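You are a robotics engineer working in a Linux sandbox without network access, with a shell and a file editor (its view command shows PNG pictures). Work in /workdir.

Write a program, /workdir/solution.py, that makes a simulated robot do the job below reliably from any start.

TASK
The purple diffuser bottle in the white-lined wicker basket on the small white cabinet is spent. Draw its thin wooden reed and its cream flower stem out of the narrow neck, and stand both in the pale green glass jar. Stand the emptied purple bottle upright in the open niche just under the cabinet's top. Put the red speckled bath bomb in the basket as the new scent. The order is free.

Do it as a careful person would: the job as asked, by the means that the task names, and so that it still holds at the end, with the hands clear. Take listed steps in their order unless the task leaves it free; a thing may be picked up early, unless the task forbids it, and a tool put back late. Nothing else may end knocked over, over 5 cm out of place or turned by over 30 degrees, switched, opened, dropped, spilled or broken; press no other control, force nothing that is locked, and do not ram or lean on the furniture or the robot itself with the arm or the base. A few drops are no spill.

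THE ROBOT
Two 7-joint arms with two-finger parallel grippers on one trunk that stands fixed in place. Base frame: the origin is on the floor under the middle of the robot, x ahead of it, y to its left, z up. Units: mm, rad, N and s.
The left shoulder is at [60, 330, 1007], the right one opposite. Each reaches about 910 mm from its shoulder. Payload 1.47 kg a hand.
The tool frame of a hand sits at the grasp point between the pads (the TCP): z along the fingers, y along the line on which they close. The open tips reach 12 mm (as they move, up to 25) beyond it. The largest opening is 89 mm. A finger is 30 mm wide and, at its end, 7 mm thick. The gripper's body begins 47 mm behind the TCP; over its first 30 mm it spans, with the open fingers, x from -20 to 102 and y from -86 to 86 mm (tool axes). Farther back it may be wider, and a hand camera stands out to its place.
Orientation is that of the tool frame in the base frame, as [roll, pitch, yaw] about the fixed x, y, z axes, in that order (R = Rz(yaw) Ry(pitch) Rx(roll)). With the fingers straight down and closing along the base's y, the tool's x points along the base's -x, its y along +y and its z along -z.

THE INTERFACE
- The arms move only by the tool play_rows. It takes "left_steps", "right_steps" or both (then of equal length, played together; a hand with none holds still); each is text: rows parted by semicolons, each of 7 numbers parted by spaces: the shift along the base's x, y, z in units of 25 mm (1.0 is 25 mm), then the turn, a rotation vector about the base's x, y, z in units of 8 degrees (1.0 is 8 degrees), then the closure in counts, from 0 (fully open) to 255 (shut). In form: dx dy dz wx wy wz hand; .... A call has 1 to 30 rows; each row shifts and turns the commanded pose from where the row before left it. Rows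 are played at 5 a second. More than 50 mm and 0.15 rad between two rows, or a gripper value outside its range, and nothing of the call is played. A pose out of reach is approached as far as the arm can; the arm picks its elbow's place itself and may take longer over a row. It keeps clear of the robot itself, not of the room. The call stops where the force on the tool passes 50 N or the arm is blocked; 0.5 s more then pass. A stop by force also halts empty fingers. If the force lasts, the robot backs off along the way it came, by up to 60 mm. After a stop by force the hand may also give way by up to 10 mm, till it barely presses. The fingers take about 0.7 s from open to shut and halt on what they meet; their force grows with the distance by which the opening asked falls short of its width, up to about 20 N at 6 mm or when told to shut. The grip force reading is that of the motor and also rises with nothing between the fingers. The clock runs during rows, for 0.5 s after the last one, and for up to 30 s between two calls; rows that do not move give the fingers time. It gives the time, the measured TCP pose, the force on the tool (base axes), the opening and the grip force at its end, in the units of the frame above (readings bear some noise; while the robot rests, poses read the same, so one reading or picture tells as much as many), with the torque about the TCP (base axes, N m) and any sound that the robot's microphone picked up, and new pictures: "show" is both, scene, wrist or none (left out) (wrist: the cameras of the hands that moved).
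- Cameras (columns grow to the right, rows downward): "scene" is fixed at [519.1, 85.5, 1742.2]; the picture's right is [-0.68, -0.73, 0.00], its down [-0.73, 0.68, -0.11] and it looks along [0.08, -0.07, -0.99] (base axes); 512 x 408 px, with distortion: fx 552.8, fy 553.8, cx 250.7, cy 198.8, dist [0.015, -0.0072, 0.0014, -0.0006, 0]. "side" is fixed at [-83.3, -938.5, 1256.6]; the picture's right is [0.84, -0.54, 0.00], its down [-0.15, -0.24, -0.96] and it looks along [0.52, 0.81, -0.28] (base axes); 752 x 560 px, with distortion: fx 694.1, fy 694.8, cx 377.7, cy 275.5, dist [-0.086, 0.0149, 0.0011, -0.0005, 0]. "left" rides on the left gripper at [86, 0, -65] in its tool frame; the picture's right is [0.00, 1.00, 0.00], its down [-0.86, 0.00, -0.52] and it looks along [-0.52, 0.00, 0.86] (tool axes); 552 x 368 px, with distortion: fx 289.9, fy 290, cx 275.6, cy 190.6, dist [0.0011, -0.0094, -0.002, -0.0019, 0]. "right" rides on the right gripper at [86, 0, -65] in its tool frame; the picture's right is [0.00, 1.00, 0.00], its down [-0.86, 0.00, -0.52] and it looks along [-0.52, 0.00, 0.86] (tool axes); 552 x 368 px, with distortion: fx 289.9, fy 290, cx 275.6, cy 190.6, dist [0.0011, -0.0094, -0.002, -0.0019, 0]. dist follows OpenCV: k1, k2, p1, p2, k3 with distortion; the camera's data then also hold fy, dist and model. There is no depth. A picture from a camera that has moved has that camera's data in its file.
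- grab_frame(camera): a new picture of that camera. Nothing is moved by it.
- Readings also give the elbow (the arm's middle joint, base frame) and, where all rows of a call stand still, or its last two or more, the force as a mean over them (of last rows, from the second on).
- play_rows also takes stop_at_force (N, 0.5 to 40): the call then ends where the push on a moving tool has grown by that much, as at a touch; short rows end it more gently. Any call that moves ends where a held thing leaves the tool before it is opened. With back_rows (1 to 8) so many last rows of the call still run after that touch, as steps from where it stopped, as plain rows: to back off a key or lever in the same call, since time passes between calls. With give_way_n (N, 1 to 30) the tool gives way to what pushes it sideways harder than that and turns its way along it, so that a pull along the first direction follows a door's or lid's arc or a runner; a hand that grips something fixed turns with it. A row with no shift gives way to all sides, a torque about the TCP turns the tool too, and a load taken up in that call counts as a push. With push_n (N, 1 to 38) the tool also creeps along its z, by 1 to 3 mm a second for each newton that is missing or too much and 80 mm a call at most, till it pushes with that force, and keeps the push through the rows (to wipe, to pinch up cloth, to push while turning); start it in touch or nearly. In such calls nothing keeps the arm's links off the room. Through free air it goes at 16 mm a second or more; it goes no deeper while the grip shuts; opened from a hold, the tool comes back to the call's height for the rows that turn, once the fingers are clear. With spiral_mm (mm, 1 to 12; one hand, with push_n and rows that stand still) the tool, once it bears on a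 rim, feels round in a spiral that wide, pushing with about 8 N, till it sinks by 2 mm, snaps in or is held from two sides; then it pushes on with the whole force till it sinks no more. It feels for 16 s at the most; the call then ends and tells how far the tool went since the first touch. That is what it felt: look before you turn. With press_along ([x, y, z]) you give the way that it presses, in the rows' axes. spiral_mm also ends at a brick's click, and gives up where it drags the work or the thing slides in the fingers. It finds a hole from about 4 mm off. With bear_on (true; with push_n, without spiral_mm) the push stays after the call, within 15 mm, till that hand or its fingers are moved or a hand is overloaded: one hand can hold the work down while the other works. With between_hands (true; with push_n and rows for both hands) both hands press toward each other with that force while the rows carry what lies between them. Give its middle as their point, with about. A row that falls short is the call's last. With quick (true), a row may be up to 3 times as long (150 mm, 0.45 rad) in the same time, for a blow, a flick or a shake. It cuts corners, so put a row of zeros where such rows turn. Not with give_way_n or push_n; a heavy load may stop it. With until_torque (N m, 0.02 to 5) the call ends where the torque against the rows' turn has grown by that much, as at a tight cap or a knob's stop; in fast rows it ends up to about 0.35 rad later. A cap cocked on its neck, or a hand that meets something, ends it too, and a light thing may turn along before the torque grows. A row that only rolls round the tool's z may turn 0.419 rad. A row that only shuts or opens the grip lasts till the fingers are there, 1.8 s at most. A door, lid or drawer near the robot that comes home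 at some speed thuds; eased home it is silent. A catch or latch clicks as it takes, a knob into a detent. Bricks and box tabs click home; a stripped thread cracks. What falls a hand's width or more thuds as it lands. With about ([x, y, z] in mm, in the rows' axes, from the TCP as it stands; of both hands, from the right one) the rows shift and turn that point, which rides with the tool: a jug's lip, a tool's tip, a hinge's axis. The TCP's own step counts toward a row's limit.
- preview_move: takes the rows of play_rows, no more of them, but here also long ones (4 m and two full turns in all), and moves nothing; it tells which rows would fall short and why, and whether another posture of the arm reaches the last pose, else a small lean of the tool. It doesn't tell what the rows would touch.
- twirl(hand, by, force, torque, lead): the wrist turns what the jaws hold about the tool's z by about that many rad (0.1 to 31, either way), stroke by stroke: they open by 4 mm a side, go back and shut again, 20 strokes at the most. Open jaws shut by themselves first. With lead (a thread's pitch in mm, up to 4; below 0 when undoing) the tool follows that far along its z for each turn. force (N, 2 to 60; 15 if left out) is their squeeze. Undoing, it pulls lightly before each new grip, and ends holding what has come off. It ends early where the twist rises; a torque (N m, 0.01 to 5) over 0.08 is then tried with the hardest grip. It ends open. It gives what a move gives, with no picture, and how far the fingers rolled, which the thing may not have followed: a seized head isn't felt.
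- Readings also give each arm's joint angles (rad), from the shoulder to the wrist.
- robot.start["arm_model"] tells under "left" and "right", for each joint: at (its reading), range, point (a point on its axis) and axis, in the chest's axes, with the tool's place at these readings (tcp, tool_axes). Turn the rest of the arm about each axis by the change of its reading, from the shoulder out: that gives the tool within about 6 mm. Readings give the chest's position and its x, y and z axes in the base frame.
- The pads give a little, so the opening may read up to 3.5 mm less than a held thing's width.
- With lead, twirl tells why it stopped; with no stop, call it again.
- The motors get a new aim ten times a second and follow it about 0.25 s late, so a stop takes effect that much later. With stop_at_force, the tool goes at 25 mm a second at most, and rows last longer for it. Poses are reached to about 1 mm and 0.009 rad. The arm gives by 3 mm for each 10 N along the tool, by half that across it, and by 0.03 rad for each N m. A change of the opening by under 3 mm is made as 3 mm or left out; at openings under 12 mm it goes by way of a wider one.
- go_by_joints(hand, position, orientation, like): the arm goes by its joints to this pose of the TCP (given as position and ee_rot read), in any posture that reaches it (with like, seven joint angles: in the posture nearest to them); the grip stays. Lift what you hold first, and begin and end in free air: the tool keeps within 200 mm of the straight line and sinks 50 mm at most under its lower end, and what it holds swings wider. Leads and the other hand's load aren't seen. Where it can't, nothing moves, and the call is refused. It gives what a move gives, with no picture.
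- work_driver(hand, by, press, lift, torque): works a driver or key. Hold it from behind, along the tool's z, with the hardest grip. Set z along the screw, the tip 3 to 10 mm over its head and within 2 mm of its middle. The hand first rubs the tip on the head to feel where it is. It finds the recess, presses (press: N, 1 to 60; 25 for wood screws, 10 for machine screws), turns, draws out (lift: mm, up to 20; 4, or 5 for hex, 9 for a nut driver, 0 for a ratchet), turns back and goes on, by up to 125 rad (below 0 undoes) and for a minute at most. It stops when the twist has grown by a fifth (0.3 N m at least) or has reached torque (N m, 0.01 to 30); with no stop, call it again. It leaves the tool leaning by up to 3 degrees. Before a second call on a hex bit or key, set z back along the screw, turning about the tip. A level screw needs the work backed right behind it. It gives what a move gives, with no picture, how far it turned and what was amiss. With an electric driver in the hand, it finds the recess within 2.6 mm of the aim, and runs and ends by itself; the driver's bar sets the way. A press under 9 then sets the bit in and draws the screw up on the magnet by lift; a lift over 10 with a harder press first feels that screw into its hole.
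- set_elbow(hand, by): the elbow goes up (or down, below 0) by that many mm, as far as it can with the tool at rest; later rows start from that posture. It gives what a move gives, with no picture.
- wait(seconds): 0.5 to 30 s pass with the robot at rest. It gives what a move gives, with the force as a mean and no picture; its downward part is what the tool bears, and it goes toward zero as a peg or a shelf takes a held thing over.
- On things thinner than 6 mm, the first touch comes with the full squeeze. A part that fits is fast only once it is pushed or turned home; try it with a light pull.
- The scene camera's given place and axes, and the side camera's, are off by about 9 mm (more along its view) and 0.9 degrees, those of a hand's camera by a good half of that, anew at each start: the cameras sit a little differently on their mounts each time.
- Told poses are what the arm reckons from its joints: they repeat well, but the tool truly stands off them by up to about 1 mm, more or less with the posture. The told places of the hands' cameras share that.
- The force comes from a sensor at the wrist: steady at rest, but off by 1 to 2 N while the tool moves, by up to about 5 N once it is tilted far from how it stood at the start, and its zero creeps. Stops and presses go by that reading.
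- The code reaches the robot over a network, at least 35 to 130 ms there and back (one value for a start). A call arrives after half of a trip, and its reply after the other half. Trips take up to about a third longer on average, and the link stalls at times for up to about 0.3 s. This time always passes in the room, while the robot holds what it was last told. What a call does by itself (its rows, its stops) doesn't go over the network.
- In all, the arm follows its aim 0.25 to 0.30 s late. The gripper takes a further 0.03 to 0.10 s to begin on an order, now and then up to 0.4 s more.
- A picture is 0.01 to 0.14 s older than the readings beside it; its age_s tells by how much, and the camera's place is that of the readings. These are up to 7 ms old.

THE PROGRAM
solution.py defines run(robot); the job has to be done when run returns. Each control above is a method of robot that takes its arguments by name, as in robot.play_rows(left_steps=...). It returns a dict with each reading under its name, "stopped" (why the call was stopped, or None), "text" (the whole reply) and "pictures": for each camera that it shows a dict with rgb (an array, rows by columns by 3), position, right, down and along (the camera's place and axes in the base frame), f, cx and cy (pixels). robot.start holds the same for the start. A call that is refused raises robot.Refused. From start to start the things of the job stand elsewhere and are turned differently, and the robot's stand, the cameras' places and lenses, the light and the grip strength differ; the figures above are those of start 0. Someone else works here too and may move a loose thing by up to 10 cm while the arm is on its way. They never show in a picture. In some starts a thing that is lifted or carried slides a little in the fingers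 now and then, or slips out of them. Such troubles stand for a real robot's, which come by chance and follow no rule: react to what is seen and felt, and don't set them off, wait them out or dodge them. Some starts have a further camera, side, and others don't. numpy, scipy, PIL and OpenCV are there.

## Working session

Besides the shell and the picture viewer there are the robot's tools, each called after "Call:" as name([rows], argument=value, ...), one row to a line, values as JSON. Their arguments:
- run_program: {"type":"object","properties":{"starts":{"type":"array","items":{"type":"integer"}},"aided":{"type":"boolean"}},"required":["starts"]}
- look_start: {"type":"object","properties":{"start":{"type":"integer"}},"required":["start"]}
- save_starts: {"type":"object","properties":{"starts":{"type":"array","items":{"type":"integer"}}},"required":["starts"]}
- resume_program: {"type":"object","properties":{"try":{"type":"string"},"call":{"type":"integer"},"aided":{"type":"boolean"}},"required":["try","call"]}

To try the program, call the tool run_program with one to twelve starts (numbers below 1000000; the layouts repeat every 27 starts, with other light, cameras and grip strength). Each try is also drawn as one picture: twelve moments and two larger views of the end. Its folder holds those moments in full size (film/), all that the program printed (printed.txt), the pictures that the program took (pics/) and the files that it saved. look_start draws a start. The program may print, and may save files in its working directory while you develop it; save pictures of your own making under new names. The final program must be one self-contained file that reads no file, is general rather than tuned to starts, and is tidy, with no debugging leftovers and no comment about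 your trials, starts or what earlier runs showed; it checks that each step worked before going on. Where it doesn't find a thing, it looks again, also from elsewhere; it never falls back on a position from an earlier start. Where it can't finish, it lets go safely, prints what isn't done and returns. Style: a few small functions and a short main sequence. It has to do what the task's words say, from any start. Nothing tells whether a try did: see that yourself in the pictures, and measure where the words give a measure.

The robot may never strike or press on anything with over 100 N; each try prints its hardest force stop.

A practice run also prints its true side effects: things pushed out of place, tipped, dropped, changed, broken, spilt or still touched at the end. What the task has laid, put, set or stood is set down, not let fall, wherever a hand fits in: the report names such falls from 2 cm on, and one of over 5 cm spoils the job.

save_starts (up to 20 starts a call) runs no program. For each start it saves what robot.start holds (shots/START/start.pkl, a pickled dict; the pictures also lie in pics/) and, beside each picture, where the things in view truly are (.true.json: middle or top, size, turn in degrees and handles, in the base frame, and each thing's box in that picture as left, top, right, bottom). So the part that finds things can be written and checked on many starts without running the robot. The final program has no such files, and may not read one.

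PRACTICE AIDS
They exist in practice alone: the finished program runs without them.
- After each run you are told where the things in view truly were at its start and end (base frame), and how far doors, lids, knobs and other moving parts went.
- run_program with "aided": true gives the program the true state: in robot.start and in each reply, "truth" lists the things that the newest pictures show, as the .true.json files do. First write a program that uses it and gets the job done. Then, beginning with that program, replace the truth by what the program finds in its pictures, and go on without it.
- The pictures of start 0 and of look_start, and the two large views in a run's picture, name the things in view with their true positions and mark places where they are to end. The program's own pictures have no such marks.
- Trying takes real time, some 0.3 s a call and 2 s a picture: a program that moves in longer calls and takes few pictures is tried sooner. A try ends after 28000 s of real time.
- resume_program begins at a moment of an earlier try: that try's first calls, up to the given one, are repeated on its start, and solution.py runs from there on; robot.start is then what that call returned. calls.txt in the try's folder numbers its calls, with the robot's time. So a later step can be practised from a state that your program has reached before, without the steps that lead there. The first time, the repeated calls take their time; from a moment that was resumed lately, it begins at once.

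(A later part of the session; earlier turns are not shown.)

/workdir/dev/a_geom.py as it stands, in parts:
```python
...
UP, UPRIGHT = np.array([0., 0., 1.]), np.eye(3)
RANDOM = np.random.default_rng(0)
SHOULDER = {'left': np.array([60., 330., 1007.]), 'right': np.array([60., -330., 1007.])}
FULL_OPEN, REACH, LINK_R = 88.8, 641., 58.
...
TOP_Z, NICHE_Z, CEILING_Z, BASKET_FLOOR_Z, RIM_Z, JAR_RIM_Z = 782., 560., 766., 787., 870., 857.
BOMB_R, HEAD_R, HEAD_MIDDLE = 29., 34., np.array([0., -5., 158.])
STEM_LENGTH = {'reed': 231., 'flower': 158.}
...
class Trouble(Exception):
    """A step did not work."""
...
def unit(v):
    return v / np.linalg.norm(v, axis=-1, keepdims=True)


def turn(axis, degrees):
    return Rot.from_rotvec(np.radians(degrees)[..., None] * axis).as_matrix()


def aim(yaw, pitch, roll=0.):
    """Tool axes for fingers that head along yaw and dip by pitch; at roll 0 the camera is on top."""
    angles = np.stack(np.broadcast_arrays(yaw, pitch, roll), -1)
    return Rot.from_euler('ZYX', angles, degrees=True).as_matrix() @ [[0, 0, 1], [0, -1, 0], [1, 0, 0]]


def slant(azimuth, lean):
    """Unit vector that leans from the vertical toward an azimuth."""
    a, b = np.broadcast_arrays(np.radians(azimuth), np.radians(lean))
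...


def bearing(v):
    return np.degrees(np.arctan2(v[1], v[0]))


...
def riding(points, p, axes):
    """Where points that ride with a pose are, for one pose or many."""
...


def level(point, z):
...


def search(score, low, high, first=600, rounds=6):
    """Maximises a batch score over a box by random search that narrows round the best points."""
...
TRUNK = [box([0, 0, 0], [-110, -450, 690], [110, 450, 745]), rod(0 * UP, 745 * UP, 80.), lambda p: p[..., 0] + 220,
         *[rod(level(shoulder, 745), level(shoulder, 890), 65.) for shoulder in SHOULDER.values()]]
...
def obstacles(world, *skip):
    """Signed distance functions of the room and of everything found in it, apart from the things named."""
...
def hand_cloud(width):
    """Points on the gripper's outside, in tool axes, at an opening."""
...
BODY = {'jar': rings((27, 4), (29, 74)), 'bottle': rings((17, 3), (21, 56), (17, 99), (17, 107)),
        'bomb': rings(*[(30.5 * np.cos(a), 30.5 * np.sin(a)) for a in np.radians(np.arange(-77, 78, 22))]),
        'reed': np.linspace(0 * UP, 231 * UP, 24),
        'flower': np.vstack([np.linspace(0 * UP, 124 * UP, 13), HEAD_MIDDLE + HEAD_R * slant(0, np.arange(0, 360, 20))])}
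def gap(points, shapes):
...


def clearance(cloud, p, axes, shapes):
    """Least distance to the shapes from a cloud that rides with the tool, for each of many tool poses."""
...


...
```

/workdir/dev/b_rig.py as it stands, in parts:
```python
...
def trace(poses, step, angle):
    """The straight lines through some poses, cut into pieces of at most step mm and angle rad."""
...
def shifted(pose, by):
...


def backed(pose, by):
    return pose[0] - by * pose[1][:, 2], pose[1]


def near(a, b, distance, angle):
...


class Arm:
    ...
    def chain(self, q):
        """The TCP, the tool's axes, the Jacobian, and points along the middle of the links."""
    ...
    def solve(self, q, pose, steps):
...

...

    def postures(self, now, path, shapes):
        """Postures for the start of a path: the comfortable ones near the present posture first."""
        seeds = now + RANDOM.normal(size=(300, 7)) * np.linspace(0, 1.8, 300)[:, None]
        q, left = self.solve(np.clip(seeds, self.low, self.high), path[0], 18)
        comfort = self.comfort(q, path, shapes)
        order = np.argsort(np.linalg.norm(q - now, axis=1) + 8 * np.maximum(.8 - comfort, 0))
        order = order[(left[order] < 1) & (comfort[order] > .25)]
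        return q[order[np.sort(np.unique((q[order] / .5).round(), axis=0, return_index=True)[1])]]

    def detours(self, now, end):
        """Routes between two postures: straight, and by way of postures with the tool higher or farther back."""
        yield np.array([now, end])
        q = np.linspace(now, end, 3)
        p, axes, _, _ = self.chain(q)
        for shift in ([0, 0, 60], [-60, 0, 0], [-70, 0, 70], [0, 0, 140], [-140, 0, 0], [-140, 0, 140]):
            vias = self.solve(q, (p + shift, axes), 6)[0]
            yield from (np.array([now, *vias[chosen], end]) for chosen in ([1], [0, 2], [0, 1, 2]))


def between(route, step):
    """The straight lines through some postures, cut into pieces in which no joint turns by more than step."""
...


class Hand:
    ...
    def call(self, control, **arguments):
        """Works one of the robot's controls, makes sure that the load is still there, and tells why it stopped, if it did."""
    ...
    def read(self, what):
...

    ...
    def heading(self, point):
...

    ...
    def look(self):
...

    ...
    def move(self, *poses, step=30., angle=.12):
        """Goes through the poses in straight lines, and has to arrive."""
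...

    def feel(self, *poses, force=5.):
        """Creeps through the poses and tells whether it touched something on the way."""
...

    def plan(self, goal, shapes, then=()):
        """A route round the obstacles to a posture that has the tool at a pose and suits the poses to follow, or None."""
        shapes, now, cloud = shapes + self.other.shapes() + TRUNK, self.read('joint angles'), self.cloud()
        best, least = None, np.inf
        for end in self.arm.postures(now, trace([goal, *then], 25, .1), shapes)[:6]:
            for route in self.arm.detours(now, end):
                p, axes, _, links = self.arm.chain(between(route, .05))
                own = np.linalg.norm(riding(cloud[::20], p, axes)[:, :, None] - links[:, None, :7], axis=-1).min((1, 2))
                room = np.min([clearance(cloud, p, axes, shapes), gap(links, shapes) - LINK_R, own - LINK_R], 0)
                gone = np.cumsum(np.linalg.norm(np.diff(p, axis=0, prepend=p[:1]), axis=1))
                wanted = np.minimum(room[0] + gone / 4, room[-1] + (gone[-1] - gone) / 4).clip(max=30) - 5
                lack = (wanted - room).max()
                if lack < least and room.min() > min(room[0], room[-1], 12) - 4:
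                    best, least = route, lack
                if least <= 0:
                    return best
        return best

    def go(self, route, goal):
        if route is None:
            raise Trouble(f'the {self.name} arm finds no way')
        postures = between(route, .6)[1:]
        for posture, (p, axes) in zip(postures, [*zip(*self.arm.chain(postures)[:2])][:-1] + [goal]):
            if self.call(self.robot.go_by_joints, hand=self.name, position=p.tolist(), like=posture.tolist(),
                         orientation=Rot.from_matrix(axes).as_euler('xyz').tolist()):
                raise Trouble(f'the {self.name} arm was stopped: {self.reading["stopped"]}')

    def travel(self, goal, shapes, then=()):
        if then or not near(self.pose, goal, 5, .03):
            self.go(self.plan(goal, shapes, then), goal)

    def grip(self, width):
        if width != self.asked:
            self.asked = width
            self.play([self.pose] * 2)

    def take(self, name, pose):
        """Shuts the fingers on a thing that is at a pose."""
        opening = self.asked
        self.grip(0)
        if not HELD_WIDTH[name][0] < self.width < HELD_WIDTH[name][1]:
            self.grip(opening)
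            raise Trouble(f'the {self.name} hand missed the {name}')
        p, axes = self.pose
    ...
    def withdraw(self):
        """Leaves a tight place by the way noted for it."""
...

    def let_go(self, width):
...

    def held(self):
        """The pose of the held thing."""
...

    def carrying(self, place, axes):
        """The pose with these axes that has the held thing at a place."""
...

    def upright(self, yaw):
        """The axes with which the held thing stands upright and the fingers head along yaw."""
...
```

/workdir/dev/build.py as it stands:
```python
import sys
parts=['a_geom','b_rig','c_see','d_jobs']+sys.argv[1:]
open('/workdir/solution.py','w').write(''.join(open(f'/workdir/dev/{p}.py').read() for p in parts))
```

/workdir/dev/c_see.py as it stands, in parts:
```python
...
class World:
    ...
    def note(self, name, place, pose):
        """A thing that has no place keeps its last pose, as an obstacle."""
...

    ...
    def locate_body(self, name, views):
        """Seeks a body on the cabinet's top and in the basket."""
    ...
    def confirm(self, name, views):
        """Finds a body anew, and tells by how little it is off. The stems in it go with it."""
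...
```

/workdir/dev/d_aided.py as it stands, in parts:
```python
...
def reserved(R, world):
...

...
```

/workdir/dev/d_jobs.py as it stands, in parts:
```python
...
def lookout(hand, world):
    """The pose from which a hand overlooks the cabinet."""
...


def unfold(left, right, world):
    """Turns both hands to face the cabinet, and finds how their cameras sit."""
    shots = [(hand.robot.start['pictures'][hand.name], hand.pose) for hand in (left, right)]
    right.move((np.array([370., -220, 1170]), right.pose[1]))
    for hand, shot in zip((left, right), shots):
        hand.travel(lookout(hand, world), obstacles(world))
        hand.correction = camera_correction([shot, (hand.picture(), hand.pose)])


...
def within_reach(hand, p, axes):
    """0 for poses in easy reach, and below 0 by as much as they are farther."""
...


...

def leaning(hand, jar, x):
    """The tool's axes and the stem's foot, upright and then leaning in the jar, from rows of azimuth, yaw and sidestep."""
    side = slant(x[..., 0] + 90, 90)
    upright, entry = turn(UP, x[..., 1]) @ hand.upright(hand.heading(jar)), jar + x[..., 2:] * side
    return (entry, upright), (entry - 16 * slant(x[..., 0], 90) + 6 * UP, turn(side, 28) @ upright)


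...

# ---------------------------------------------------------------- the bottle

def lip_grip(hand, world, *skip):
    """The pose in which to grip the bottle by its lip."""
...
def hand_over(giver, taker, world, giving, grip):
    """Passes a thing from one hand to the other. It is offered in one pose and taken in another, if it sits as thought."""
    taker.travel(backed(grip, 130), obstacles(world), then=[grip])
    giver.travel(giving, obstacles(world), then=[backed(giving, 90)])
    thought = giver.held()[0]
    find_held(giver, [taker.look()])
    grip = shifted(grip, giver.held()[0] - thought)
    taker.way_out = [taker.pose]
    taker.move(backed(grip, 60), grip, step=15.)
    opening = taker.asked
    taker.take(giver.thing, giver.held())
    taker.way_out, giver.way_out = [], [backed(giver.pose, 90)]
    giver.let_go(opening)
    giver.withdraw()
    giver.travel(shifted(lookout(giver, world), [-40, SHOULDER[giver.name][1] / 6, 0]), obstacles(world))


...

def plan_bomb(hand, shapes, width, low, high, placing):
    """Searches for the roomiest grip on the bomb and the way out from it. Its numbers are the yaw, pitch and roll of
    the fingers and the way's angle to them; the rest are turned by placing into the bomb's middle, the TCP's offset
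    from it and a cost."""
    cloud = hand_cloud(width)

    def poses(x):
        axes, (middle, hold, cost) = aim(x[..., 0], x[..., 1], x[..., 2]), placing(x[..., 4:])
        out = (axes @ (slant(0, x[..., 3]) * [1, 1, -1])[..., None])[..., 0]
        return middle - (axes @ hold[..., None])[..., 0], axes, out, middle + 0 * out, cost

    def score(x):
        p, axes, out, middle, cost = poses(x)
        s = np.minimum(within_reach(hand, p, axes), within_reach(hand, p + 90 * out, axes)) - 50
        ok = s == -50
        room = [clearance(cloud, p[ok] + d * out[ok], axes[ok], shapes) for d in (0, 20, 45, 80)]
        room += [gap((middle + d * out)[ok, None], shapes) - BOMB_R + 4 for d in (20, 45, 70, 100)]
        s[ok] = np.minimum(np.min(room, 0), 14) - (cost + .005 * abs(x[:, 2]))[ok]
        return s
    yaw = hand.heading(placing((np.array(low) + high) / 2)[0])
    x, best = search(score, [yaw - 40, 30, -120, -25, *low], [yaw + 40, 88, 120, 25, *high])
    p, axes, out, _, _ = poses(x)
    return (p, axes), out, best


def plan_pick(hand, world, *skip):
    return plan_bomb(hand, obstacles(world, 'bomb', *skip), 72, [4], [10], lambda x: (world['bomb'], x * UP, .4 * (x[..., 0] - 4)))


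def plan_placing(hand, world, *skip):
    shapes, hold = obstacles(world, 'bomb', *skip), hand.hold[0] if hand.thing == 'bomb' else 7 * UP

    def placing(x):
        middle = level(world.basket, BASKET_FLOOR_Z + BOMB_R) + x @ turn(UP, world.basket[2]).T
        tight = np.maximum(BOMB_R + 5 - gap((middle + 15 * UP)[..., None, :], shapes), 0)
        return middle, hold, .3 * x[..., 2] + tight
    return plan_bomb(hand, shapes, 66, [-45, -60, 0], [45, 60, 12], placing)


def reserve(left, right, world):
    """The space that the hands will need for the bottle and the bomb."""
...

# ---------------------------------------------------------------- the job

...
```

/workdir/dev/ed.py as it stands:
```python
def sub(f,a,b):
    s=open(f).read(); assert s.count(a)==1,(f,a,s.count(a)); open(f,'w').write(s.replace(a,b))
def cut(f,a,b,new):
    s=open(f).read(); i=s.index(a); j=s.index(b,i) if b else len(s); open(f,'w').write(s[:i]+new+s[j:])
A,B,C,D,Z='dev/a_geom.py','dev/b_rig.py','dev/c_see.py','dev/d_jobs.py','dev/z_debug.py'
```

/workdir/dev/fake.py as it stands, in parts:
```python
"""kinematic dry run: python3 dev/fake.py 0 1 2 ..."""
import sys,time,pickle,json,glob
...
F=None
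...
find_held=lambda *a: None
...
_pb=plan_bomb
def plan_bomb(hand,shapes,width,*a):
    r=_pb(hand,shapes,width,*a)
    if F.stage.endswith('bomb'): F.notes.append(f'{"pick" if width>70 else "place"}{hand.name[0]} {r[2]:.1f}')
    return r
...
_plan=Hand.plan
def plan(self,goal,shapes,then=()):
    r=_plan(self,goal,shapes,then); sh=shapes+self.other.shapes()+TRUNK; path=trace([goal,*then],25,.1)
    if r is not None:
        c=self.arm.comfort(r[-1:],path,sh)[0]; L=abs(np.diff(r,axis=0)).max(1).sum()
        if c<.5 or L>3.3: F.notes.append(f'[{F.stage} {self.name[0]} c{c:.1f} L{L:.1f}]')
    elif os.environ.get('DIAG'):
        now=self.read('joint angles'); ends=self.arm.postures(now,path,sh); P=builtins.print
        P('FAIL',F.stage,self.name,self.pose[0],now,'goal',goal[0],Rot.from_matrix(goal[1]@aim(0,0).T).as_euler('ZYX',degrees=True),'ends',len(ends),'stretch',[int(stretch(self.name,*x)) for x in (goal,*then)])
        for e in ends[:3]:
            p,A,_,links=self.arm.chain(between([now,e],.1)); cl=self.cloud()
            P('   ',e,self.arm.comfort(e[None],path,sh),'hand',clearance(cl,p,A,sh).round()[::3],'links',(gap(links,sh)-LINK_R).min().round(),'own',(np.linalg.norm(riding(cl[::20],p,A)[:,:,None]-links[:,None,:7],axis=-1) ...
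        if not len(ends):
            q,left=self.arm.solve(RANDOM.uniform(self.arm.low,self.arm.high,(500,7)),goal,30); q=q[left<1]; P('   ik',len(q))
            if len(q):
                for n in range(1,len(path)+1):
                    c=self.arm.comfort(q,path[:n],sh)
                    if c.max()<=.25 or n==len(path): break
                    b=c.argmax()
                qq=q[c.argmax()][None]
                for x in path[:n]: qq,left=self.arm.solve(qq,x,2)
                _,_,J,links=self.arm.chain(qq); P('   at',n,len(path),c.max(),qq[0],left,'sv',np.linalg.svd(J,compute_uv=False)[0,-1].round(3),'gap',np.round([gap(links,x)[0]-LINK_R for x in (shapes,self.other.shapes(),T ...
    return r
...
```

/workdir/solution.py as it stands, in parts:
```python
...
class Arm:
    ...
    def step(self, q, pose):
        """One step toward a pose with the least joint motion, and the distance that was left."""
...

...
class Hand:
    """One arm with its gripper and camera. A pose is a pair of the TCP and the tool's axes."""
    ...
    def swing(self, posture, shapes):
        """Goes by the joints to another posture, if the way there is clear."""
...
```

```bash
cd /workdir; python3 - <<'E'
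exec(open('dev/ed.py').read())
cut(B,"    def postures(self","    def detours(",'''    def postures(self, now, path, shapes):
        """Unlike postures for the start of a path, the comfortable ones near the present posture first."""
        seeds = np.vstack([now + RANDOM.normal(size=(300, 7)) * np.linspace(0, 1, 300)[:, None],
                           RANDOM.uniform(self.low, self.high, (900, 7))])
        q, left = self.solve(np.clip(seeds, self.low, self.high), path[0], 20)
        q = q[(left < 1) & (self.comfort(q, path[:1], shapes) > .25)]
        if not len(q):
            return q
        comfort = self.comfort(q, path, shapes)
        order = np.argsort(np.linalg.norm(q - now, axis=1) + 8 * np.maximum(.8 - comfort, 0))
        q = q[order[comfort[order] > .25]]
        return q[np.sort(np.unique((q / .7).round(), axis=0, return_index=True)[1])]

''')
cut(B,"    def go(self","    def grip(self",'''    def travel(self, goal, shapes, then=()):
        if then or not near(self.pose, goal, 5, .03):
            self.travel_to_any([[goal, *then]], shapes)

    def travel_to_any(self, paths, shapes):
        """Goes by the joints to the start of the first of some paths to which there is a way, and tells which."""
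        for index, path in enumerate(paths):
            route = self.plan(path, shapes)
            if route is not None:
                postures = between(route, .6)[1:]
                for posture, pose in zip(postures, [*zip(*self.arm.chain(postures)[:2])][:-1] + path[:1]):
                    self.swing(posture, *pose)
                return index
        raise Trouble(f'the {self.name} arm finds no way')

''')
sub(B,'''    def plan(self, goal, shapes, then=()):
        """A route round the obstacles to a posture that has the tool at a pose and suits the poses to follow, or None."""''',
'''    def swing(self, posture, p, axes):
        if self.call(self.robot.go_by_joints, hand=self.name, position=p.tolist(), like=posture.tolist(),
                     orientation=Rot.from_matrix(axes).as_euler('xyz').tolist()):
            raise Trouble(f'the {self.name} arm was stopped: {self.reading["stopped"]}')

    def plan(self, path, shapes):
        """A route round the obstacles to a posture from which the arm can follow a path, or None."""''')
sub(B,"trace([goal, *then], 25, .1), shapes)[:6]","trace(path, 25, .1), shapes)[:6]")

cut(D,"def leaning(","# ---------------------------------------------------------------- the bottle",'''def leaning(hand, jar, x, rise, lean):
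    """Poses with the held stem's foot above the jar's floor, from rows of the lean's azimuth, a yaw and a sidestep."""
    side = slant(x[..., 0] + 90, 90)
    foot = jar + x[..., 2:] * side - 16 * lean / 28 * slant(x[..., 0], 90) + (4 + rise) * UP
    return hand.carrying(foot, turn(side, lean) @ turn(UP, x[..., 1]) @ hand.upright(hand.heading(jar)))


def plan_leanings(hand, world):
    """Ways to stand the held stem in the jar; first those that leave most room for what is still to do."""
    x = np.stack(np.meshgrid(np.arange(0, 360, 15), [0, -15, 15, 30], [0, -7, 7], indexing='ij'), -1).reshape(-1, 3).astype(float)
    first, last, settled = (leaning(hand, world['jar'], x, rise, lean) for rise, lean in ((25, 0), (2, 28), (0, 35)))
    stem, others = riding(BODY[hand.thing], *hand.hold), obstacles(world, 'jar', 'cabinet')
    free = world.reserved.query(riding(stem, *settled), distance_upper_bound=45)[0].min(1).clip(0, 45)
    apart = np.min([clearance(stem, *pose, others) for pose in (first, last, settled)], 0)
    room = np.min([clearance(hand_cloud(60), *pose, obstacles(world) + hand.other.shapes()) for pose in (last, backed(last, 70))], 0)
    score = (free + 1.5 * np.minimum(room, 25) + 3 * np.minimum(apart, 6) + 3 * within_reach(hand, *last)
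             - abs(x[:, 1]) / 10 - abs(x[:, 2]) / 2)
    order = np.argsort(-score)
    return x[order[np.sort(np.unique(x[order, 0], return_index=True)[1])]][:12]


def put_stem(left, right, world, name):
    """Stands the held stem in the jar, while the right camera watches both."""
    def pose(x, rise, lean=0):
        return leaning(left, world['jar'], x, rise, lean)

    def watch():
        view = right.look()
        world.confirm('jar', [view])
        find_held(left, [view], before)
    right.travel((level(world['jar'], 1020) - 230 * slant(58, 90), aim(35, 15)), obstacles(world))
    before = right.look()
    world.confirm('jar', [before])
    ways = plan_leanings(left, world)
    x = ways[left.travel_to_any([[pose(x, 125), pose(x, 40), pose(x, 2, 28), backed(pose(x, 2, 28), 70)] for x in ways], obstacles(world))]
    watch()
    left.way_out = [pose(x, 125)]
    left.move(pose(x, 95), step=15.)
    watch()
    left.move(pose(x, 87), step=15.)
    if left.feel(pose(x, 40), force=4.):
        raise Trouble(f'the {name} did not go into the jar')
    left.way_out.insert(0, left.pose)
    left.move(pose(x, 32, 14), pose(x, 24, 28), step=12., angle=.07)
    world.confirm('jar', [right.look()])
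    left.feel(pose(x, 2, 28), force=3.)
    world.note(name, 'jar', left.held())
    left.way_out = [backed(left.pose, 70)]
    left.let_go(60)
    left.withdraw()


''')
cut(D,"def plan_bomb(","# ---------------------------------------------------------------- the job",'''def plan_bomb(hand, shapes, width, low, high, placing):
    """Grips on the bomb with their ways out and their room, the roomiest first. The fingers' yaw, pitch and roll and the
    way's angle to them are searched, and further numbers, which placing turns into the bomb's middle, its offset from
    the TCP and a cost."""
    cloud, yaw = hand_cloud(width), hand.heading(placing((np.array(low) + high) / 2)[0])

    def poses(x):
        axes, (middle, hold, cost) = aim(x[..., 0], x[..., 1], x[..., 2]), placing(x[..., 4:])
        out = (axes @ (slant(0, x[..., 3]) * [1, 1, -1])[..., None])[..., 0]
        return middle - (axes @ hold[..., None])[..., 0], axes, out, middle + 0 * out, cost

    def score(x):
        p, axes, out, middle, cost = poses(x)
        s = np.minimum(within_reach(hand, p, axes), within_reach(hand, p + 90 * out, axes)) - 50
        ok = s == -50
        room = [clearance(cloud, p[ok] + d * out[ok], axes[ok], shapes) for d in (0, 20, 45, 80)]
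        room += [gap((middle + d * out)[ok, None], shapes) - BOMB_R + 4 for d in (20, 45, 70, 100)]
        s[ok] = np.minimum(np.min(room, 0), 14) - (cost + .005 * abs(x[:, 2]))[ok]
        return s
    found = [search(score, [yaw - 40, 30, roll, -25, *low], [yaw + 40, 88, roll + 60, 25, *high], 200, 4) for roll in range(-120, 120, 60)]
    return [(poses(x)[:2], poses(x)[2], room) for x, room in sorted(found, key=lambda pair: -pair[1])]


def plan_pick(hand, world, *skip):
    return plan_bomb(hand, obstacles(world, 'bomb', *skip), 72, [4], [10], lambda x: (world['bomb'], x * UP, .4 * (x[..., 0] - 4)))


def plan_placing(left, right, world, *skip):
    """The hand that is to set the bomb down, which is the left one if the right has too little room, and its options."""
    shapes = obstacles(world, 'bomb', *skip)

    def plan(hand):
        def placing(x):
            middle = level(world.basket, BASKET_FLOOR_Z + BOMB_R) + x @ turn(UP, world.basket[2]).T
            tight = np.maximum(BOMB_R + 5 - gap((middle + 15 * UP)[..., None, :], shapes), 0)
            return middle, hand.hold[0] if hand.thing == 'bomb' else 7 * UP, .3 * x[..., 2] + tight
        return hand, plan_bomb(hand, shapes, 66, [-45, -60, 0], [45, 60, 12], placing)
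    first = plan(left if left.thing == 'bomb' else right)
    if first[0] is left or first[1][0][2] > 2:
        return first
    second = plan(left)
    return second if second[1][0][2] > first[1][0][2] + 2 else first


def approach_bomb(hand, world, options):
    """Goes to the way in of the best grip that has room and that the arm can get to."""
    options = [(grip, out) for grip, out, room in options if room > -6]
    grip, out = options[hand.travel_to_any([[shifted(grip, 95 * out), grip] for grip, out in options], obstacles(world))]
    return grip, out


def reserve(left, right, world):
    """The space that the hands will need for the bottle and the bomb."""
    lip = lip_grip(left, world, *STEM_LENGTH)
    ways = [(lip, -lip[1][:, 2]), (lip, UP)]
    if world.places['bomb'] == 'top':
        ways += [plan_pick(right, world, *STEM_LENGTH)[0][:2], plan_placing(left, right, world, 'bottle', *STEM_LENGTH)[1][0][:2]]
    return cKDTree(np.vstack([riding(hand_cloud(72), *shifted(grip, d * out)) for grip, out in ways for d in (0, 50, 100)]))


def fetch_bomb(left, right, world, name):
    """Lifts the bomb with the right hand."""
    make_way(left, world)
    right.grip(72)
    grip, out = approach_bomb(right, world, plan_pick(right, world))
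    grip = shifted(grip, world.confirm(name, [right.look()]))
    right.way_out = [shifted(grip, 95 * out)]
    right.move(shifted(grip, 60 * out), grip, step=12.)
    right.take(name, world.take(name))
    right.withdraw()


def put_bomb(left, right, world, name):
    """Sets the held bomb down on the basket's floor."""
    hand, options = plan_placing(left, right, world)
    if not hand.thing:
        station = np.array([470., 0, 1080])
        left.grip(76)
        hand_over(right, left, world, right.carrying(station, aim(60, 25)), backed((station, aim(-60, 25, -90)), 7))
    end, out = approach_bomb(hand, world, options)
    hand.way_out = [hand.pose]
    hand.move(shifted(end, 30 * out), step=15.)
    hand.feel(end, shifted(end, -15 * UP), force=4.)
    if hand.held()[0][2] > BASKET_FLOOR_Z + BOMB_R + 25:
        raise Trouble('the bomb did not get down into the basket')
    hand.way_out = [shifted(hand.pose, 95 * out)]
    hand.let_go(66)
    hand.withdraw()
    world.locate_body(name, [hand.look()])


''')
sub(D,"    giver.travel(shifted(lookout(giver, world), [-40, SHOULDER[giver.name][1] / 6, 0]), obstacles(world))\n","    make_way(giver, world)\n")
sub(D,"def unfold(",'''def make_way(hand, world):
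    hand.travel(shifted(lookout(hand, world), [-40, SHOULDER[hand.name][1] / 4, 0]), obstacles(world))


def unfold(''')
sub(B,"    return pose[0] - by * pose[1][:, 2], pose[1]","    return pose[0] - by * pose[1][..., 2], pose[1]")
s=open('dev/fake.py').read()
s=s.replace("def plan(self,goal,shapes,then=()):\n    r=_plan(self,goal,shapes,then);","def plan(self,pp,shapes):\n    goal,*then=pp; r=_plan(self,pp,shapes);")
s=s.replace("    elif os.environ.get('DIAG'):","    elif not os.environ.get('DIAG'): F.notes.append('x')\n    else:")
s=s.replace("{r[2]:.1f}')","{r[0][2]:.0f}')")
open('dev/fake.py','w').write(s)
E
export OMP_NUM_THREADS=1 OPENBLAS_NUM_THREADS=1; (python3 dev/fake.py 0 15 2 > /tmp/f1 2>&1 & python3 dev/fake.py 23 7 8 >/tmp/f2 2>&1; wait); cat /tmp/f1 /tmp/f2 | cut -c1-430
```

```text
0 | [690  45] | 50s t188 c120 p29 rad32 | [put_flower l c0.5 L3.9] | flower az -180 | (reed leans 49) | reed az -135 | pickr 11 | placer 6 | bomb drop -1 by right | OK
      fetch_flower:load-basket=6 fetch_reed:load-basket=6 put_bottle:hands-=8 put_bomb:rhand-basket=1 put_bomb:load-tin=4
15 | [590  95] | 60s t198 c127 p29 rad36 | flower az -135 | (reed leans 69) | [put_reed l c0.3 L1.9] | reed az 165 | [put_bottle r c0.9 L4.4] | [survey r c0.8 L3.7] | pickr 9 | placer 9 | bomb drop -2 by right | OK
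      fetch_flower:load-basket=6 fetch_reed:load-basket=6 put_bottle:hands-=8 put_bomb:rhand-basket=3
2 | [790  45] | 55s t197 c127 p30 rad36 | flower az -165 | (reed leans -86) | reed az 120 | [put_bottle r c0.7 L4.8] | pickr 10 | placer -3 | placel 1 | bomb drop -1 by left | OK
      fetch_flower:load-basket=6 fetch_reed:load-basket=6 put_bottle:hands-=8 put_bomb:lhand-basket=3 put_bomb:lhand-tin=-1 put_bomb:hands-=10 put_bomb:load-tin=3
23 | [790  45] | 65s t170 c114 p35 rad29 | flower az 165 | (reed leans 70) | reed az -135 | [put_bottle r c0.7 L5.2] | pickr 6 | x | x | x | x | !!fetch_bomb: the right arm finds no way | pickr 6 | x | x | x | x | !!fetch_bomb: the right arm finds no way | pickr 5 | x | x | x | x | !!fetch_bomb: the right arm finds no way | pickr 5 | x | x | x | x | !!fetch_bomb: the right arm finds no way | pickr 6 | x | x | x | x | !!fetch_b
      fetch_flower:load-basket=6 fetch_reed:load-basket=6 put_bottle:hands-=8
7 | [690  45] | 51s t182 c117 p29 rad30 | flower az 180 | (reed leans 45) | reed az -120 | pickr 2 | [fetch_bomb r c0.6 L3.6] | placer 7 | bomb drop -0 by right | OK
      fetch_flower:load-basket=6 fetch_reed:load-basket=6 put_bottle:hands-=8 fetch_bomb:rhand-room=4 fetch_bomb:rhand-cabinet=3 put_bomb:rhand-basket=5 put_bomb:load-tin=6
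8 | [740  -5] | 64s t183 c119 p30 rad31 | flower az -120 | (reed leans -62) | reed az 60 | pickr 14 | placer 1 | placel 6 | bomb drop -3 by left | OK
      put_flower~:rhand-room=1 fetch_reed:load-basket=6 put_reed~:rhand-room=1 put_bottle:hands-=8 put_bomb:lhand-basket=2 put_bomb:hands-=9 put_bomb:load-tin=5
```

```bash
cd /workdir; export OMP_NUM_THREADS=1 OPENBLAS_NUM_THREADS=1 DIAG=1; python3 dev/fake.py 23 2>&1 | head -14 | cut -c1-300
```

```text
FAIL fetch_bomb right [ 550. -195. 1120.] [-2.4  0.5  2.6  2.5 -0.6 -0.   0.3] goal [ 803.4 -110.   899.8] [34.3 60.9 -9.5] ends 0 stretch [598, 634]
   ik 160
   at 4 5 -0.071587159591204 [-0.2  1.5  1.4  0.9 -1.4  1.  -0.1] [1.6] sv 0.193 gap [ -4. 440.  70.]
FAIL fetch_bomb right [ 550. -195. 1120.] [-2.4  0.5  2.6  2.5 -0.6 -0.   0.3] goal [ 811.7 -131.6  897.8] [57.4 54.4  6.3] ends 0 stretch [611, 640]
   ik 147
   at 5 5 0.17816785160884904 [-0.1  1.4  1.   0.7 -0.6  0.8 -0.6] [2.1] sv 0.11 gap [  9. 472.  78.]
FAIL fetch_bomb right [ 550. -195. 1120.] [-2.4  0.5  2.6  2.5 -0.6 -0.   0.3] goal [ 803.7 -111.6  906.1] [28.8 64.7 81.6] ends 0 stretch [610, 640]
   ik 154
   at 4 5 0.2105235858207547 [-2.5 -1.4  1.8  0.8  1.6  1.2  0.8] [1.7] sv 0.159 gap [ 11. 308.  76.]
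FAIL fetch_bomb right [ 550. -195. 1120.] [-2.4  0.5  2.6  2.5 -0.6 -0.   0.3] goal [790.6 -93.5 902.5] [  20.5   65.2 -120. ] ends 0 stretch [601, 640]
   ik 125
   at 5 5 0.04622211119223181 [ 0.6  1.5 -1.4  0.6  1.6  1.1 -2.5] [3.] sv 0.105 gap [  2. 318.  69.]
FAIL fetch_bomb right [ 550. -195. 1120.] [-2.4  0.5  2.6  2.5 -0.6 -0.   0.3] goal [ 808.2 -135.8  890.8] [57.4 53.1  6.5] ends 0 stretch [604, 639]
   ik 157
```

```bash
cd /workdir; wc -l dev/[a-d]_*.py; sed -n 1,75p dev/d_jobs.py
```

```text
  185 dev/a_geom.py
  255 dev/b_rig.py
  322 dev/c_see.py
  212 dev/d_aided.py
  344 dev/d_jobs.py
 1318 total


# ---------------------------------------------------------------- looking round

def lookout(hand, world):
    """The pose from which a hand overlooks the cabinet."""
    x, y = (720, 40) if world.cabinet is None else world.cabinet[:2]
    side = np.sign(SHOULDER[hand.name][1])
    return np.array([np.clip(x - 220, 430, 550), y - 40 + 200 * side, 1120]), aim(-22 * side, 30)


def make_way(hand, world):
    hand.travel(shifted(lookout(hand, world), [-40, SHOULDER[hand.name][1] / 4, 0]), obstacles(world))


def unfold(left, right, world):
    """Turns both hands to face the cabinet, and finds how their cameras sit."""
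    shots = [(hand.robot.start['pictures'][hand.name], hand.pose) for hand in (left, right)]
    right.move((np.array([370., -220, 1170]), right.pose[1]))
    for hand, shot in zip((left, right), shots):
        hand.travel(lookout(hand, world), obstacles(world))
        hand.correction = camera_correction([shot, (hand.picture(), hand.pose)])


def survey(left, right, world):
    """Finds everything with both cameras, and looks again from elsewhere while something is missing."""
    for aside in ([0, 0, 0], [20, -60, 30], [40, 50, 60]):
        for hand in (left, right):
            hand.travel(shifted(lookout(hand, world), aside), obstacles(world))
            hand.grip(0 if hand.thing else FULL_OPEN)
        try:
            world.locate_all([left.look(), right.look()])
        except Trouble as trouble:
            print(trouble)
        if all(world.places.values()):
            return


def within_reach(hand, p, axes):
    """0 for poses in easy reach, and below 0 by as much as they are farther."""
    return np.minimum(REACH - stretch(hand.name, p, axes), 0)


# ---------------------------------------------------------------- the stems

def stem_grip(hand, name, foot, frame):
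    """The pose in which to grip a stem that stands in the bottle: the reed near its top, the flower by its near petals."""
    tilt, yaw = tilt_to(frame[:, 2]), hand.heading(foot)
    if name == 'flower':
        yaw += np.clip((bearing(frame[:, 0]) - yaw + 90) % 180 - 90, -25, 25)
    axes = tilt @ aim(yaw, np.arange(35, 0, -5))
    if name == 'flower':
        p = np.tile(foot + frame @ (HEAD_MIDDLE - 2 * UP) - HEAD_R * tilt @ slant(yaw, 90), (len(axes), 1))
    else:
        p = foot + 200 * frame[:, 2] - 8 * axes[..., 2]
    best = np.argmax(np.minimum(REACH - stretch(hand.name, p, axes), 15) - 30 * (axes[:, 2, 2] < -.65))
    return p[best], axes[best]


def fetch_stem(left, right, world, name):
    """Draws a stem out of the bottle with the left hand."""
    world.reserved = reserve(left, right, world)
    left.grip(44)
    grip = stem_grip(left, name, *world.poses[name])
    left.travel(shifted(grip, -90 * level(grip[1][:, 2], 0)), obstacles(world), then=[grip, shifted(grip, 140 * UP)])
    views = [left.look(), right.look()]
    world.confirm('bottle', views)
    world.locate_stem(name, views)
    planned, grip = grip, stem_grip(left, name, world[name], world.poses[name][1])
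    if world.places[name] != 'bottle' or not near(planned, grip, 20, .45):
        raise Trouble(f'the {name} is not where it was')
    left.way_out = [backed(grip, 40), left.pose]
    left.move(backed(grip, 40), grip, step=15.)
    left.take(name, world.take(name))
    upright = left.upright(bearing(grip[1][:, 2]))
```

```bash
cd /workdir; python3 - <<'E'
exec(open('dev/ed.py').read())
cut(D,"def reserve(","def fetch_bomb(",'''def swept(hand, options, shapes):
    """Points on the hand and the arm on their way to the first of some grips that the arm can get to."""
    for grip, out, _ in options:
        path = trace([grip, shifted(grip, 100 * out)], 50, 1)
        for posture in hand.arm.postures(hand.read('joint angles'), path, shapes + TRUNK)[:1]:
            arm = hand.arm.chain(posture[None])[3][0, :, None] + LINK_R * unit(BODY['bomb'])
            return [*arm, *(riding(hand_cloud(72), *pose) for pose in path)]
    return []


def reserve(left, right, world):
    """The space that the arms will need for the bottle and the bomb."""
    shapes, lip = obstacles(world, 'bottle', *STEM_LENGTH), lip_grip(left, world, *STEM_LENGTH)
    points = [riding(hand_cloud(56), *backed(lip, 100)), *swept(left, [(lip, UP, 0)], shapes)]
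    if world.places['bomb'] == 'top':
        points += swept(right, plan_pick(right, world, *STEM_LENGTH), shapes)
        points += swept(*plan_placing(left, right, world, 'bottle', *STEM_LENGTH), shapes)
    return cKDTree(np.vstack(points))


''')
E
export OMP_NUM_THREADS=1 OPENBLAS_NUM_THREADS=1; (timeout 560 python3 dev/fake.py 23 26 16 3 1 4 5 6 > /tmp/f1 2>&1 & timeout 560 python3 dev/fake.py 9 10 11 12 13 14 17 18 >/tmp/f2 2>&1; wait); cat /tmp/f1 /tmp/f2 | sed 's/fetch_[a-z]*:load-basket=6//g; s/put_bottle:hands-=8//' | cut -c1-400
```

```text
23 | [790  45] | 54s t203 c131 p30 rad37 | flower az 135 | (reed leans 70) | reed az 90 | [put_bottle r c0.7 L4.8] | pickr 5 | placer -4 | placel 5 | bomb drop -3 by left | OK
         fetch_bomb:rhand-cabinet=5 fetch_bomb:rhand-jar=6 put_bomb:lhand-basket=1 put_bomb:hands-=10
26 | [790  45] | 56s t195 c126 p30 rad34 | flower az -105 | (reed leans -3) | reed az -150 | [put_bottle r c0.7 L5.2] | pickr 8 | placer -4 | placel 3 | bomb drop -3 by left | OK
         put_bomb:lhand-cabinet=4 put_bomb:lhand-basket=-1 put_bomb:hands-=10 put_bomb:load-tin=6
16 | [790  45] | 56s t197 c127 p30 rad34 | flower az -165 | (reed leans 24) | [put_reed l c0.5 L1.1] | reed az 0 | [put_bottle r c0.7 L4.8] | pickr 12 | placer -4 | placel 2 | bomb drop -2 by left | OK
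         put_bomb:lhand-cabinet=3 put_bomb:lhand-basket=-2 put_bomb:lhand-tin=1 put_bomb:hands-=10
3 | [790  45] | 53s t198 c128 p30 rad34 | flower az 165 | (reed leans -149) | [put_reed l c0.5 L0.6] | reed az 0 | [put_bottle r c0.7 L5.1] | pickr 12 | placer -4 | placel 3 | bomb drop -2 by left | OK
         put_bomb:lhand-cabinet=5 put_bomb:lhand-basket=0 put_bomb:lhand-tin=2 put_bomb:hands-=10
1 | [690  95] | 72s t211 c136 p30 rad37 | [put_flower l c0.3 L3.8] | flower az 135 | (reed leans 4) | reed az 90 | pickr 11 | placer 0 | placel 8 | bomb drop -1 by left | OK
         put_bomb:lhand-basket=4 put_bomb:hands-=10
4 | [690  -5] | 49s t184 c118 p29 rad31 | flower az -180 | (reed leans 160) | reed az -120 | pickr 7 | placer 6 | [put_bomb r c1.0 L4.1] | bomb drop -3 by right | OK
         put_bomb:rhand-basket=3 put_bomb:load-tin=6
5 | [740  45] | 58s t176 c113 p29 rad32 | flower az 150 | (reed leans 110) | reed az -150 | [put_bottle r c0.8 L4.8] | [survey r c1.0 L3.4] | pickr 12 | placer 4 | bomb drop -2 by right | OK
         put_bomb:rhand-basket=2
6 | [740  45] | 64s t193 c125 p30 rad33 | flower az 165 | (reed leans 14) | reed az 15 | pickr 10 | placer -2 | placel 6 | bomb drop -1 by left | OK
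         put_bomb:lhand-basket=2 put_bomb:hands-=10 put_bomb:load-tin=5
9 | [740  45] | 74s t208 c134 p30 rad37 | flower az -120 | (reed leans 133) | reed az 180 | [put_bottle r c0.8 L3.5] | pickr 8 | placer -3 | placel 6 | bomb drop -1 by left | OK
         put_bomb:lhand-basket=3 put_bomb:hands-=10
10 | [690  95] | 83s t216 c139 p30 rad39 | x | x | [put_flower l c0.6 L4.2] | flower az -165 | (reed leans 164) | reed az -120 | [put_bottle r c0.7 L4.0] | pickr 13 | placer -1 | placel 7 | [put_bomb r c1.0 L3.8] | bomb drop -2 by left | OK
         put_bomb:lhand-basket=3 put_bomb:hands-=9
11 | [690  -5] | 55s t197 c126 p29 rad36 | flower az -120 | (reed leans -134) | reed az 135 | pickr 4 | [fetch_bomb r c0.6 L4.0] | placer 6 | bomb drop -3 by right | OK
         fetch_bomb:rhand-cabinet=2 fetch_bomb:rhand-reed=5 fetch_bomb~:rlimit-=0 put_bomb:rhand-basket=3
12 | [740  45] | 203s t189 c122 p26 rad34 | flower az 150 | (reed leans -90) | reed az -15 | pickr 2 | placer 1 | placel 7 | x | !!put_bomb: the right arm finds no way | x | !!back_off: the right arm finds no way | placer -1 | placel 7 | x | !!put_bomb: the right arm finds no way | x | !!back_off: the right arm finds no way | placer -2 | placel 6 | x | !!put_bomb: the right arm finds no way | x | 
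         fetch_bomb:rhand-room=3 fetch_bomb:rhand-cabinet=1 fetch_bomb:rhand-reed=0
13 | [740  45] | 72s t200 c129 p30 rad35 | flower az -150 | (reed leans 131) | reed az 150 | [put_bottle r c0.8 L3.8] | [survey r c1.0 L3.4] | pickr 9 | placer -3 | placel 7 | bomb drop -2 by left | OK
         put_bomb:lhand-basket=3 put_bomb:hands-=10 put_bomb:load-tin=5
14 | [740  -5] | 58s t172 c110 p29 rad28 | flower az -75 | (reed leans 119) | reed az 120 | pickr 12 | placer 5 | bomb drop -3 by right | OK
         put_bomb:rhand-cabinet=4 put_bomb:rhand-basket=-1
```

```bash
cd /workdir; cp dev/z_debug.py dev/old_z_debug.py; cat > dev/z_debug.py <<'E'


# ================================================================ DEBUG (not part of the final program)
import pickle, builtins, traceback, time, sys
np.set_printoptions(precision=0, suppress=True, linewidth=250)
_out = open('trace.txt', 'w')
class G: stage = 'start'; t = 0; hands = {}; seen = {}; log = []; world = None; moves = []
def print(*a, **k): builtins.print(f't{G.t:.0f}', *a, file=_out, flush=True)
def _truth(rep):
    G.t = rep.get('clock') or G.t
    for t in rep.get('truth') or []:
        n = t['name'].split()[-1]
        if n not in ('niche', 'basket', 'jar', 'bomb', 'bottle', 'tin', 'reed', 'flower'): continue
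        c = np.array(t.get('centre', t.get('top')), float)
        if 'centre' not in t: c[2] = {'jar': 820, 'basket': 826}.get(n, c[2])
        old, rel = G.seen.get(n), {}
        for k, h in G.hands.items():
            if h.thing == n: rel[k] = h.pose[1].T @ (c - h.pose[0])
        G.seen[n] = dict(t, c=c, rel=rel)
        if old is None: continue
        both = [k for k in rel if k in old['rel']]
        if both and min(np.linalg.norm(rel[k] - old['rel'][k]) for k in both) < 2.5:
            for k in both: rel[k] = old['rel'][k]
        elif both: print(f"!! {G.stage}: {n} slid", *[f'{old["rel"][k]}->{rel[k]}' for k in both], 'at', c, 'tilt', t.get('tilt'))
        elif np.linalg.norm(old['c'] - c) < 2.5: G.seen[n]['c'] = old['c']
        elif not rel: print(f"{'!!' if n not in STEM_LENGTH else ' m'} {G.stage}: {n} {old['c']}->{c} yaw {t.get('yaw')} tilt {t.get('tilt')}")
def _mid(n, pose):
    p, A = pose
    return p + A @ {'reed': 115.5 * UP, 'flower': np.array([0, -5, 96]), 'bottle': 54 * UP, 'bomb': -0 * UP, 'jar': 38 * UP, 'tin': 14 * UP}[n]
def _err(n, pose): return (_mid(n, pose) - G.seen[n]['c']).round().astype(int) if n in G.seen else _mid(n, pose).round().astype(int)
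_call = Hand.call
def call(self, control, **a):
    G.hands[self.name] = self
    def wrapped(**a):
        r = control(**a); self.reading = r; _truth(r); q = self.read('joint angles')
        G.moves.append(dict(hand=self.name, t=G.t, stage=G.stage, q=q, pose=self.pose, w=self.width, f=self.read('wrist_force'), args=a))
        if 'like' in a and (abs(q - a['like']).max() > .15 or np.linalg.norm(self.pose[0] - a['position']) > 4):
            print('!! swing off', self.name, np.round(100 * (q - a['like'])), self.pose[0] - a['position'])
        if np.linalg.norm(self.read('wrist_force')) > 8: print('!! force', G.stage, self.name, self.read('wrist_force'))
        for line in r['text'].split('\n'):
            if line and not line.startswith(('left_', 'right_', 'clock', 'chest', 'truth')) and 'as much as was asked' not in line: print('   TEXT', G.stage, line[:170])
        return r
    return _call(self, wrapped, **a)
Hand.call = call
def picture(self):
    pictures = []
    while len(pictures) < 3 and all((p['pictures'][self.name]['rgb'].min(2) > 240).mean() > .1 for p in pictures):
        pictures.append(self.robot.grab_frame(camera=self.name))
    r = min(pictures, key=lambda p: p['pictures'][self.name]['rgb'].mean()); _truth(r)
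    G.log.append(dict(tag=G.stage, caller=[f.name for f in traceback.extract_stack()[-4:-1]], cam=self.name, pic=r['pictures'][self.name], truth=r.get('truth'), t=G.t, tries=len(pictures),
                      hands={k: (h.pose, h.thing, h.hold, h.width, h.correction) for k, h in G.hands.items()}))
    return r['pictures'][self.name]
Hand.picture = picture
def _wrap(name, after):
    f = globals()[name]
    def g(*a, **k):
        r = f(*a, **k); after(r, *a); return r
    globals()[name] = g
_wrap('find_body', lambda r, n, v, m, w: w[0] < 50 and print(f'   #{len(G.log)-1} body', n, _err(n, (r[0], UPRIGHT)), f'{r[1]:.2f}'))
_wrap('find_stem', lambda r, n, v, ves, b: print(f'   #{len(G.log)-1} stem', n, ves, _err(n, r[0]), f'{r[1]:.2f} az {bearing(r[0][1][:, 2]):.0f}'))
_wrap('find_tin', lambda r, *a: print('   tin', _err('tin', r[0]), f'{r[1]:.2f} yaw {bearing(r[0][1][:, 2]) - 90:.0f}'))
_wrap('find_basket', lambda r, *a: print('   basket', r[0] - (G.seen['basket']['c'] * [1, 1, 0] if 'basket' in G.seen else 0), f'{r[1]:.2f}'))
_wrap('find_cabinet', lambda r, *a: print('   cabinet', r[0], r[0] - (G.seen['niche']['c'] * [1, 1, 0] if 'niche' in G.seen else 0), f'{r[1]:.2f}'))
_wrap('camera_correction', lambda r, *a: print('   correction', r))
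_wrap('plan_bomb', lambda r, h, s, w, *a: G.stage.endswith('bomb') and print('   plan', h.name, w, np.array([x[2] for x in r])))
_held = find_held
def find_held(hand, views, before=None):
    was = _err(hand.thing, hand.held()); _held(hand, views, before)
    print(f'   #{len(G.log)-1} held', hand.thing, was, '->', _err(hand.thing, hand.held()), f'tilt {np.degrees(np.arccos(min(1, hand.held()[1][2, 2]))):.0f}/', G.seen.get(hand.thing, {}).get('tilt'))
_take, _let, _plan = Hand.take, Hand.let_go, Hand.plan
def take(self, name, pose):
    try: _take(self, name, pose)
    finally: print('   take', self.name, name, 'w', self.width, _err(name, pose))
def let_go(self, width):
    print('   let go', self.name, self.thing, 'foot', self.held()[0], _err(self.thing, self.held()), 'F', self.read('wrist_force')); _let(self, width)
def plan(self, path, shapes):
    r = _plan(self, path, shapes)
    if r is None: print('   no way', self.name, G.stage, path[0][0])
    elif abs(np.diff(r, axis=0)).max(1).sum() > 3: print('   long way', self.name, G.stage, f'{abs(np.diff(r, axis=0)).max(1).sum():.1f}')
    return r
Hand.take, Hand.let_go, Hand.plan = take, let_go, plan
_attempt = attempt
def attempt(step, left, right, world, *more):
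    G.stage = step.__name__.replace('stem', more[0] if more else ''); G.hands = {'left': left, 'right': right}; G.world = world
    def noisy(*a):
        try: step(*a)
        except Trouble as e: print('!! TROUBLE', G.stage, e); raise
    if step is not set_aside: print('--', G.stage)
    if step is back_off:
        try: noisy(left, right, world)
        except Trouble: pass
    else: _attempt(noisy, left, right, world, *more)
_run = run
def run(robot):
    _truth(robot.start)
    try: _run(robot)
    except Exception: print('!! FAIL', traceback.format_exc()[-900:])
    finally:
        pickle.dump(G.log, open('log.pkl', 'wb')); pickle.dump(dict(moves=G.moves, start=robot.start), open('moves.pkl', 'wb'))
E
python3 dev/build.py z_debug; python3 -c "
import os; os.chdir('/tmp'); exec(open('/workdir/solution.py').read())"
```

```text
(no output)
```

Call:
run_program(starts=[27,50], aided=true)

```text
start 27: the program ran to its end; ended at 245 s after 148 calls; force stops 0; side effects: none; picture: runs/009_start27/film.png
truly, at the start (base frame, mm): diffuser reed middle [729.0, 76.0, 908.0], turned 25.0 degrees; cutting jar top [654.0, -29.0, 786.0], turned -105.0 degrees; diffuser flower middle [721.0, 73.0, 889.0], turned -20.0 degrees; reed diffuser bottle middle [725.0, 84.0, 841.0], turned -20.0 degrees; side cabinet niche top [690.0, 45.0, 560.0], turned -90.0 degrees; bath bomb middle [742.0, -117.0, 810.0], turned 85.0 degrees; wicker basket top [685.0, 124.0, 787.0], turned 0.0 degrees; cutting jar middle [654.0, -29.0, 820.0], turned -105.0 degrees
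truly, at the end (base frame, mm): diffuser reed middle [692.0, -23.0, 884.0], turned 62.0 degrees; cutting jar top [654.0, -29.0, 786.0], turned -105.0 degrees; diffuser flower middle [624.0, -27.0, 866.0], turned -54.0 degrees; reed diffuser bottle middle [646.0, 34.0, 614.0], turned -76.0 degrees; side cabinet niche top [690.0, 45.0, 560.0], turned -90.0 degrees; bath bomb middle [703.0, 69.0, 815.0], turned 123.0 degrees; wicker basket top [685.0, 124.0, 787.0], turned 0.0 degrees; patterned tin middle [675.0, 139.0, 829.0], turned -11.0 degrees; wicker basket middle [685.0, 124.0, 826.0], turned 3.0 degrees; toothbrush middle [765.0, -331.0, 900.0], turned -59.0 degrees; cutting jar middle [654.0, -29.0, 820.0], turned -105.0 degrees; tongue cleaner middle [777.0, -320.0, 913.0], turned 1.0 degrees; toothbrush middle [757.0, -369.0, 899.0], turned -23.0 degrees; toothbrush middle [775.0, -369.0, 898.0], turned 29.0 degrees; toothbrush holder middle [752.0, -345.0, 849.0], turned 0.0 degrees; basin tap lever middle [700.0, -498.0, 921.0], turned to -0.0 degrees (shut 0.0, open 25.0)
truly, parts that move: basin tap lever turns from 0 (shut) to 25 (open) degrees: -0 at the start, -0 to -0 on the way, -0 at the end; tap head turns from -40 (shut) to 40 (open) degrees: -0 at the start, -0 to -0 on the way, -0 at the end; side cabinet door turns from 0 (shut) to 105 (open) degrees: 0 at the start, 0 to 0 on the way, 0 at the end

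start 50: the program ran to its end; ended at 349 s after 233 calls; force stops 0; side effects: none; picture: runs/009_start50/film.png
truly, at the start (base frame, mm): diffuser reed middle [829.0, 112.0, 908.0], turned 25.0 degrees; cutting jar top [729.0, -98.0, 786.0], turned -50.0 degrees; diffuser flower middle [821.0, 109.0, 889.0], turned -20.0 degrees; reed diffuser bottle middle [825.0, 120.0, 841.0], turned -20.0 degrees; side cabinet niche top [790.0, 45.0, 560.0], turned -90.0 degrees; bath bomb middle [840.0, -86.0, 810.0], turned 29.0 degrees
truly, at the end (base frame, mm): diffuser reed middle [695.0, -79.0, 883.0], turned 32.0 degrees; cutting jar top [729.0, -98.0, 786.0], turned -50.0 degrees; diffuser flower middle [832.0, 111.0, 886.0], turned -49.0 degrees; reed diffuser bottle middle [826.0, 116.0, 841.0], turned -18.0 degrees; bath bomb middle [805.0, 215.0, 816.0], turned -116.0 degrees; wicker basket top [788.0, 157.0, 787.0], turned -5.0 degrees; patterned tin middle [773.0, 178.0, 829.0], turned -15.0 degrees; toothbrush middle [865.0, -331.0, 900.0], turned -59.0 degrees; toothbrush middle [857.0, -369.0, 899.0], turned -23.0 degrees; wicker basket middle [788.0, 157.0, 826.0], turned -2.0 degrees; tongue cleaner middle [877.0, -320.0, 913.0], turned 1.0 degrees; basin tap lever middle [800.0, -498.0, 921.0], turned to -0.0 degrees (shut 0.0, open 25.0); toothbrush middle [875.0, -369.0, 898.0], turned 29.0 degrees; cutting jar middle [729.0, -98.0, 820.0], turned -50.0 degrees; toothbrush holder middle [852.0, -345.0, 849.0], turned 0.0 degrees; tap head middle [843.0, -498.0, 909.0], turned to -0.0 degrees (shut -40.0, open 40.0)
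truly, parts that move: basin tap lever turns from 0 (shut) to 25 (open) degrees: -0 at the start, -0 to -0 on the way, -0 at the end; tap head turns from -40 (shut) to 40 (open) degrees: -0 at the start, -0 to -0 on the way, -0 at the end; pop-up plug slides from 0 (shut) to 11 (open) mm: -0 at the start, -0 to -0 on the way, -0 at the end
```

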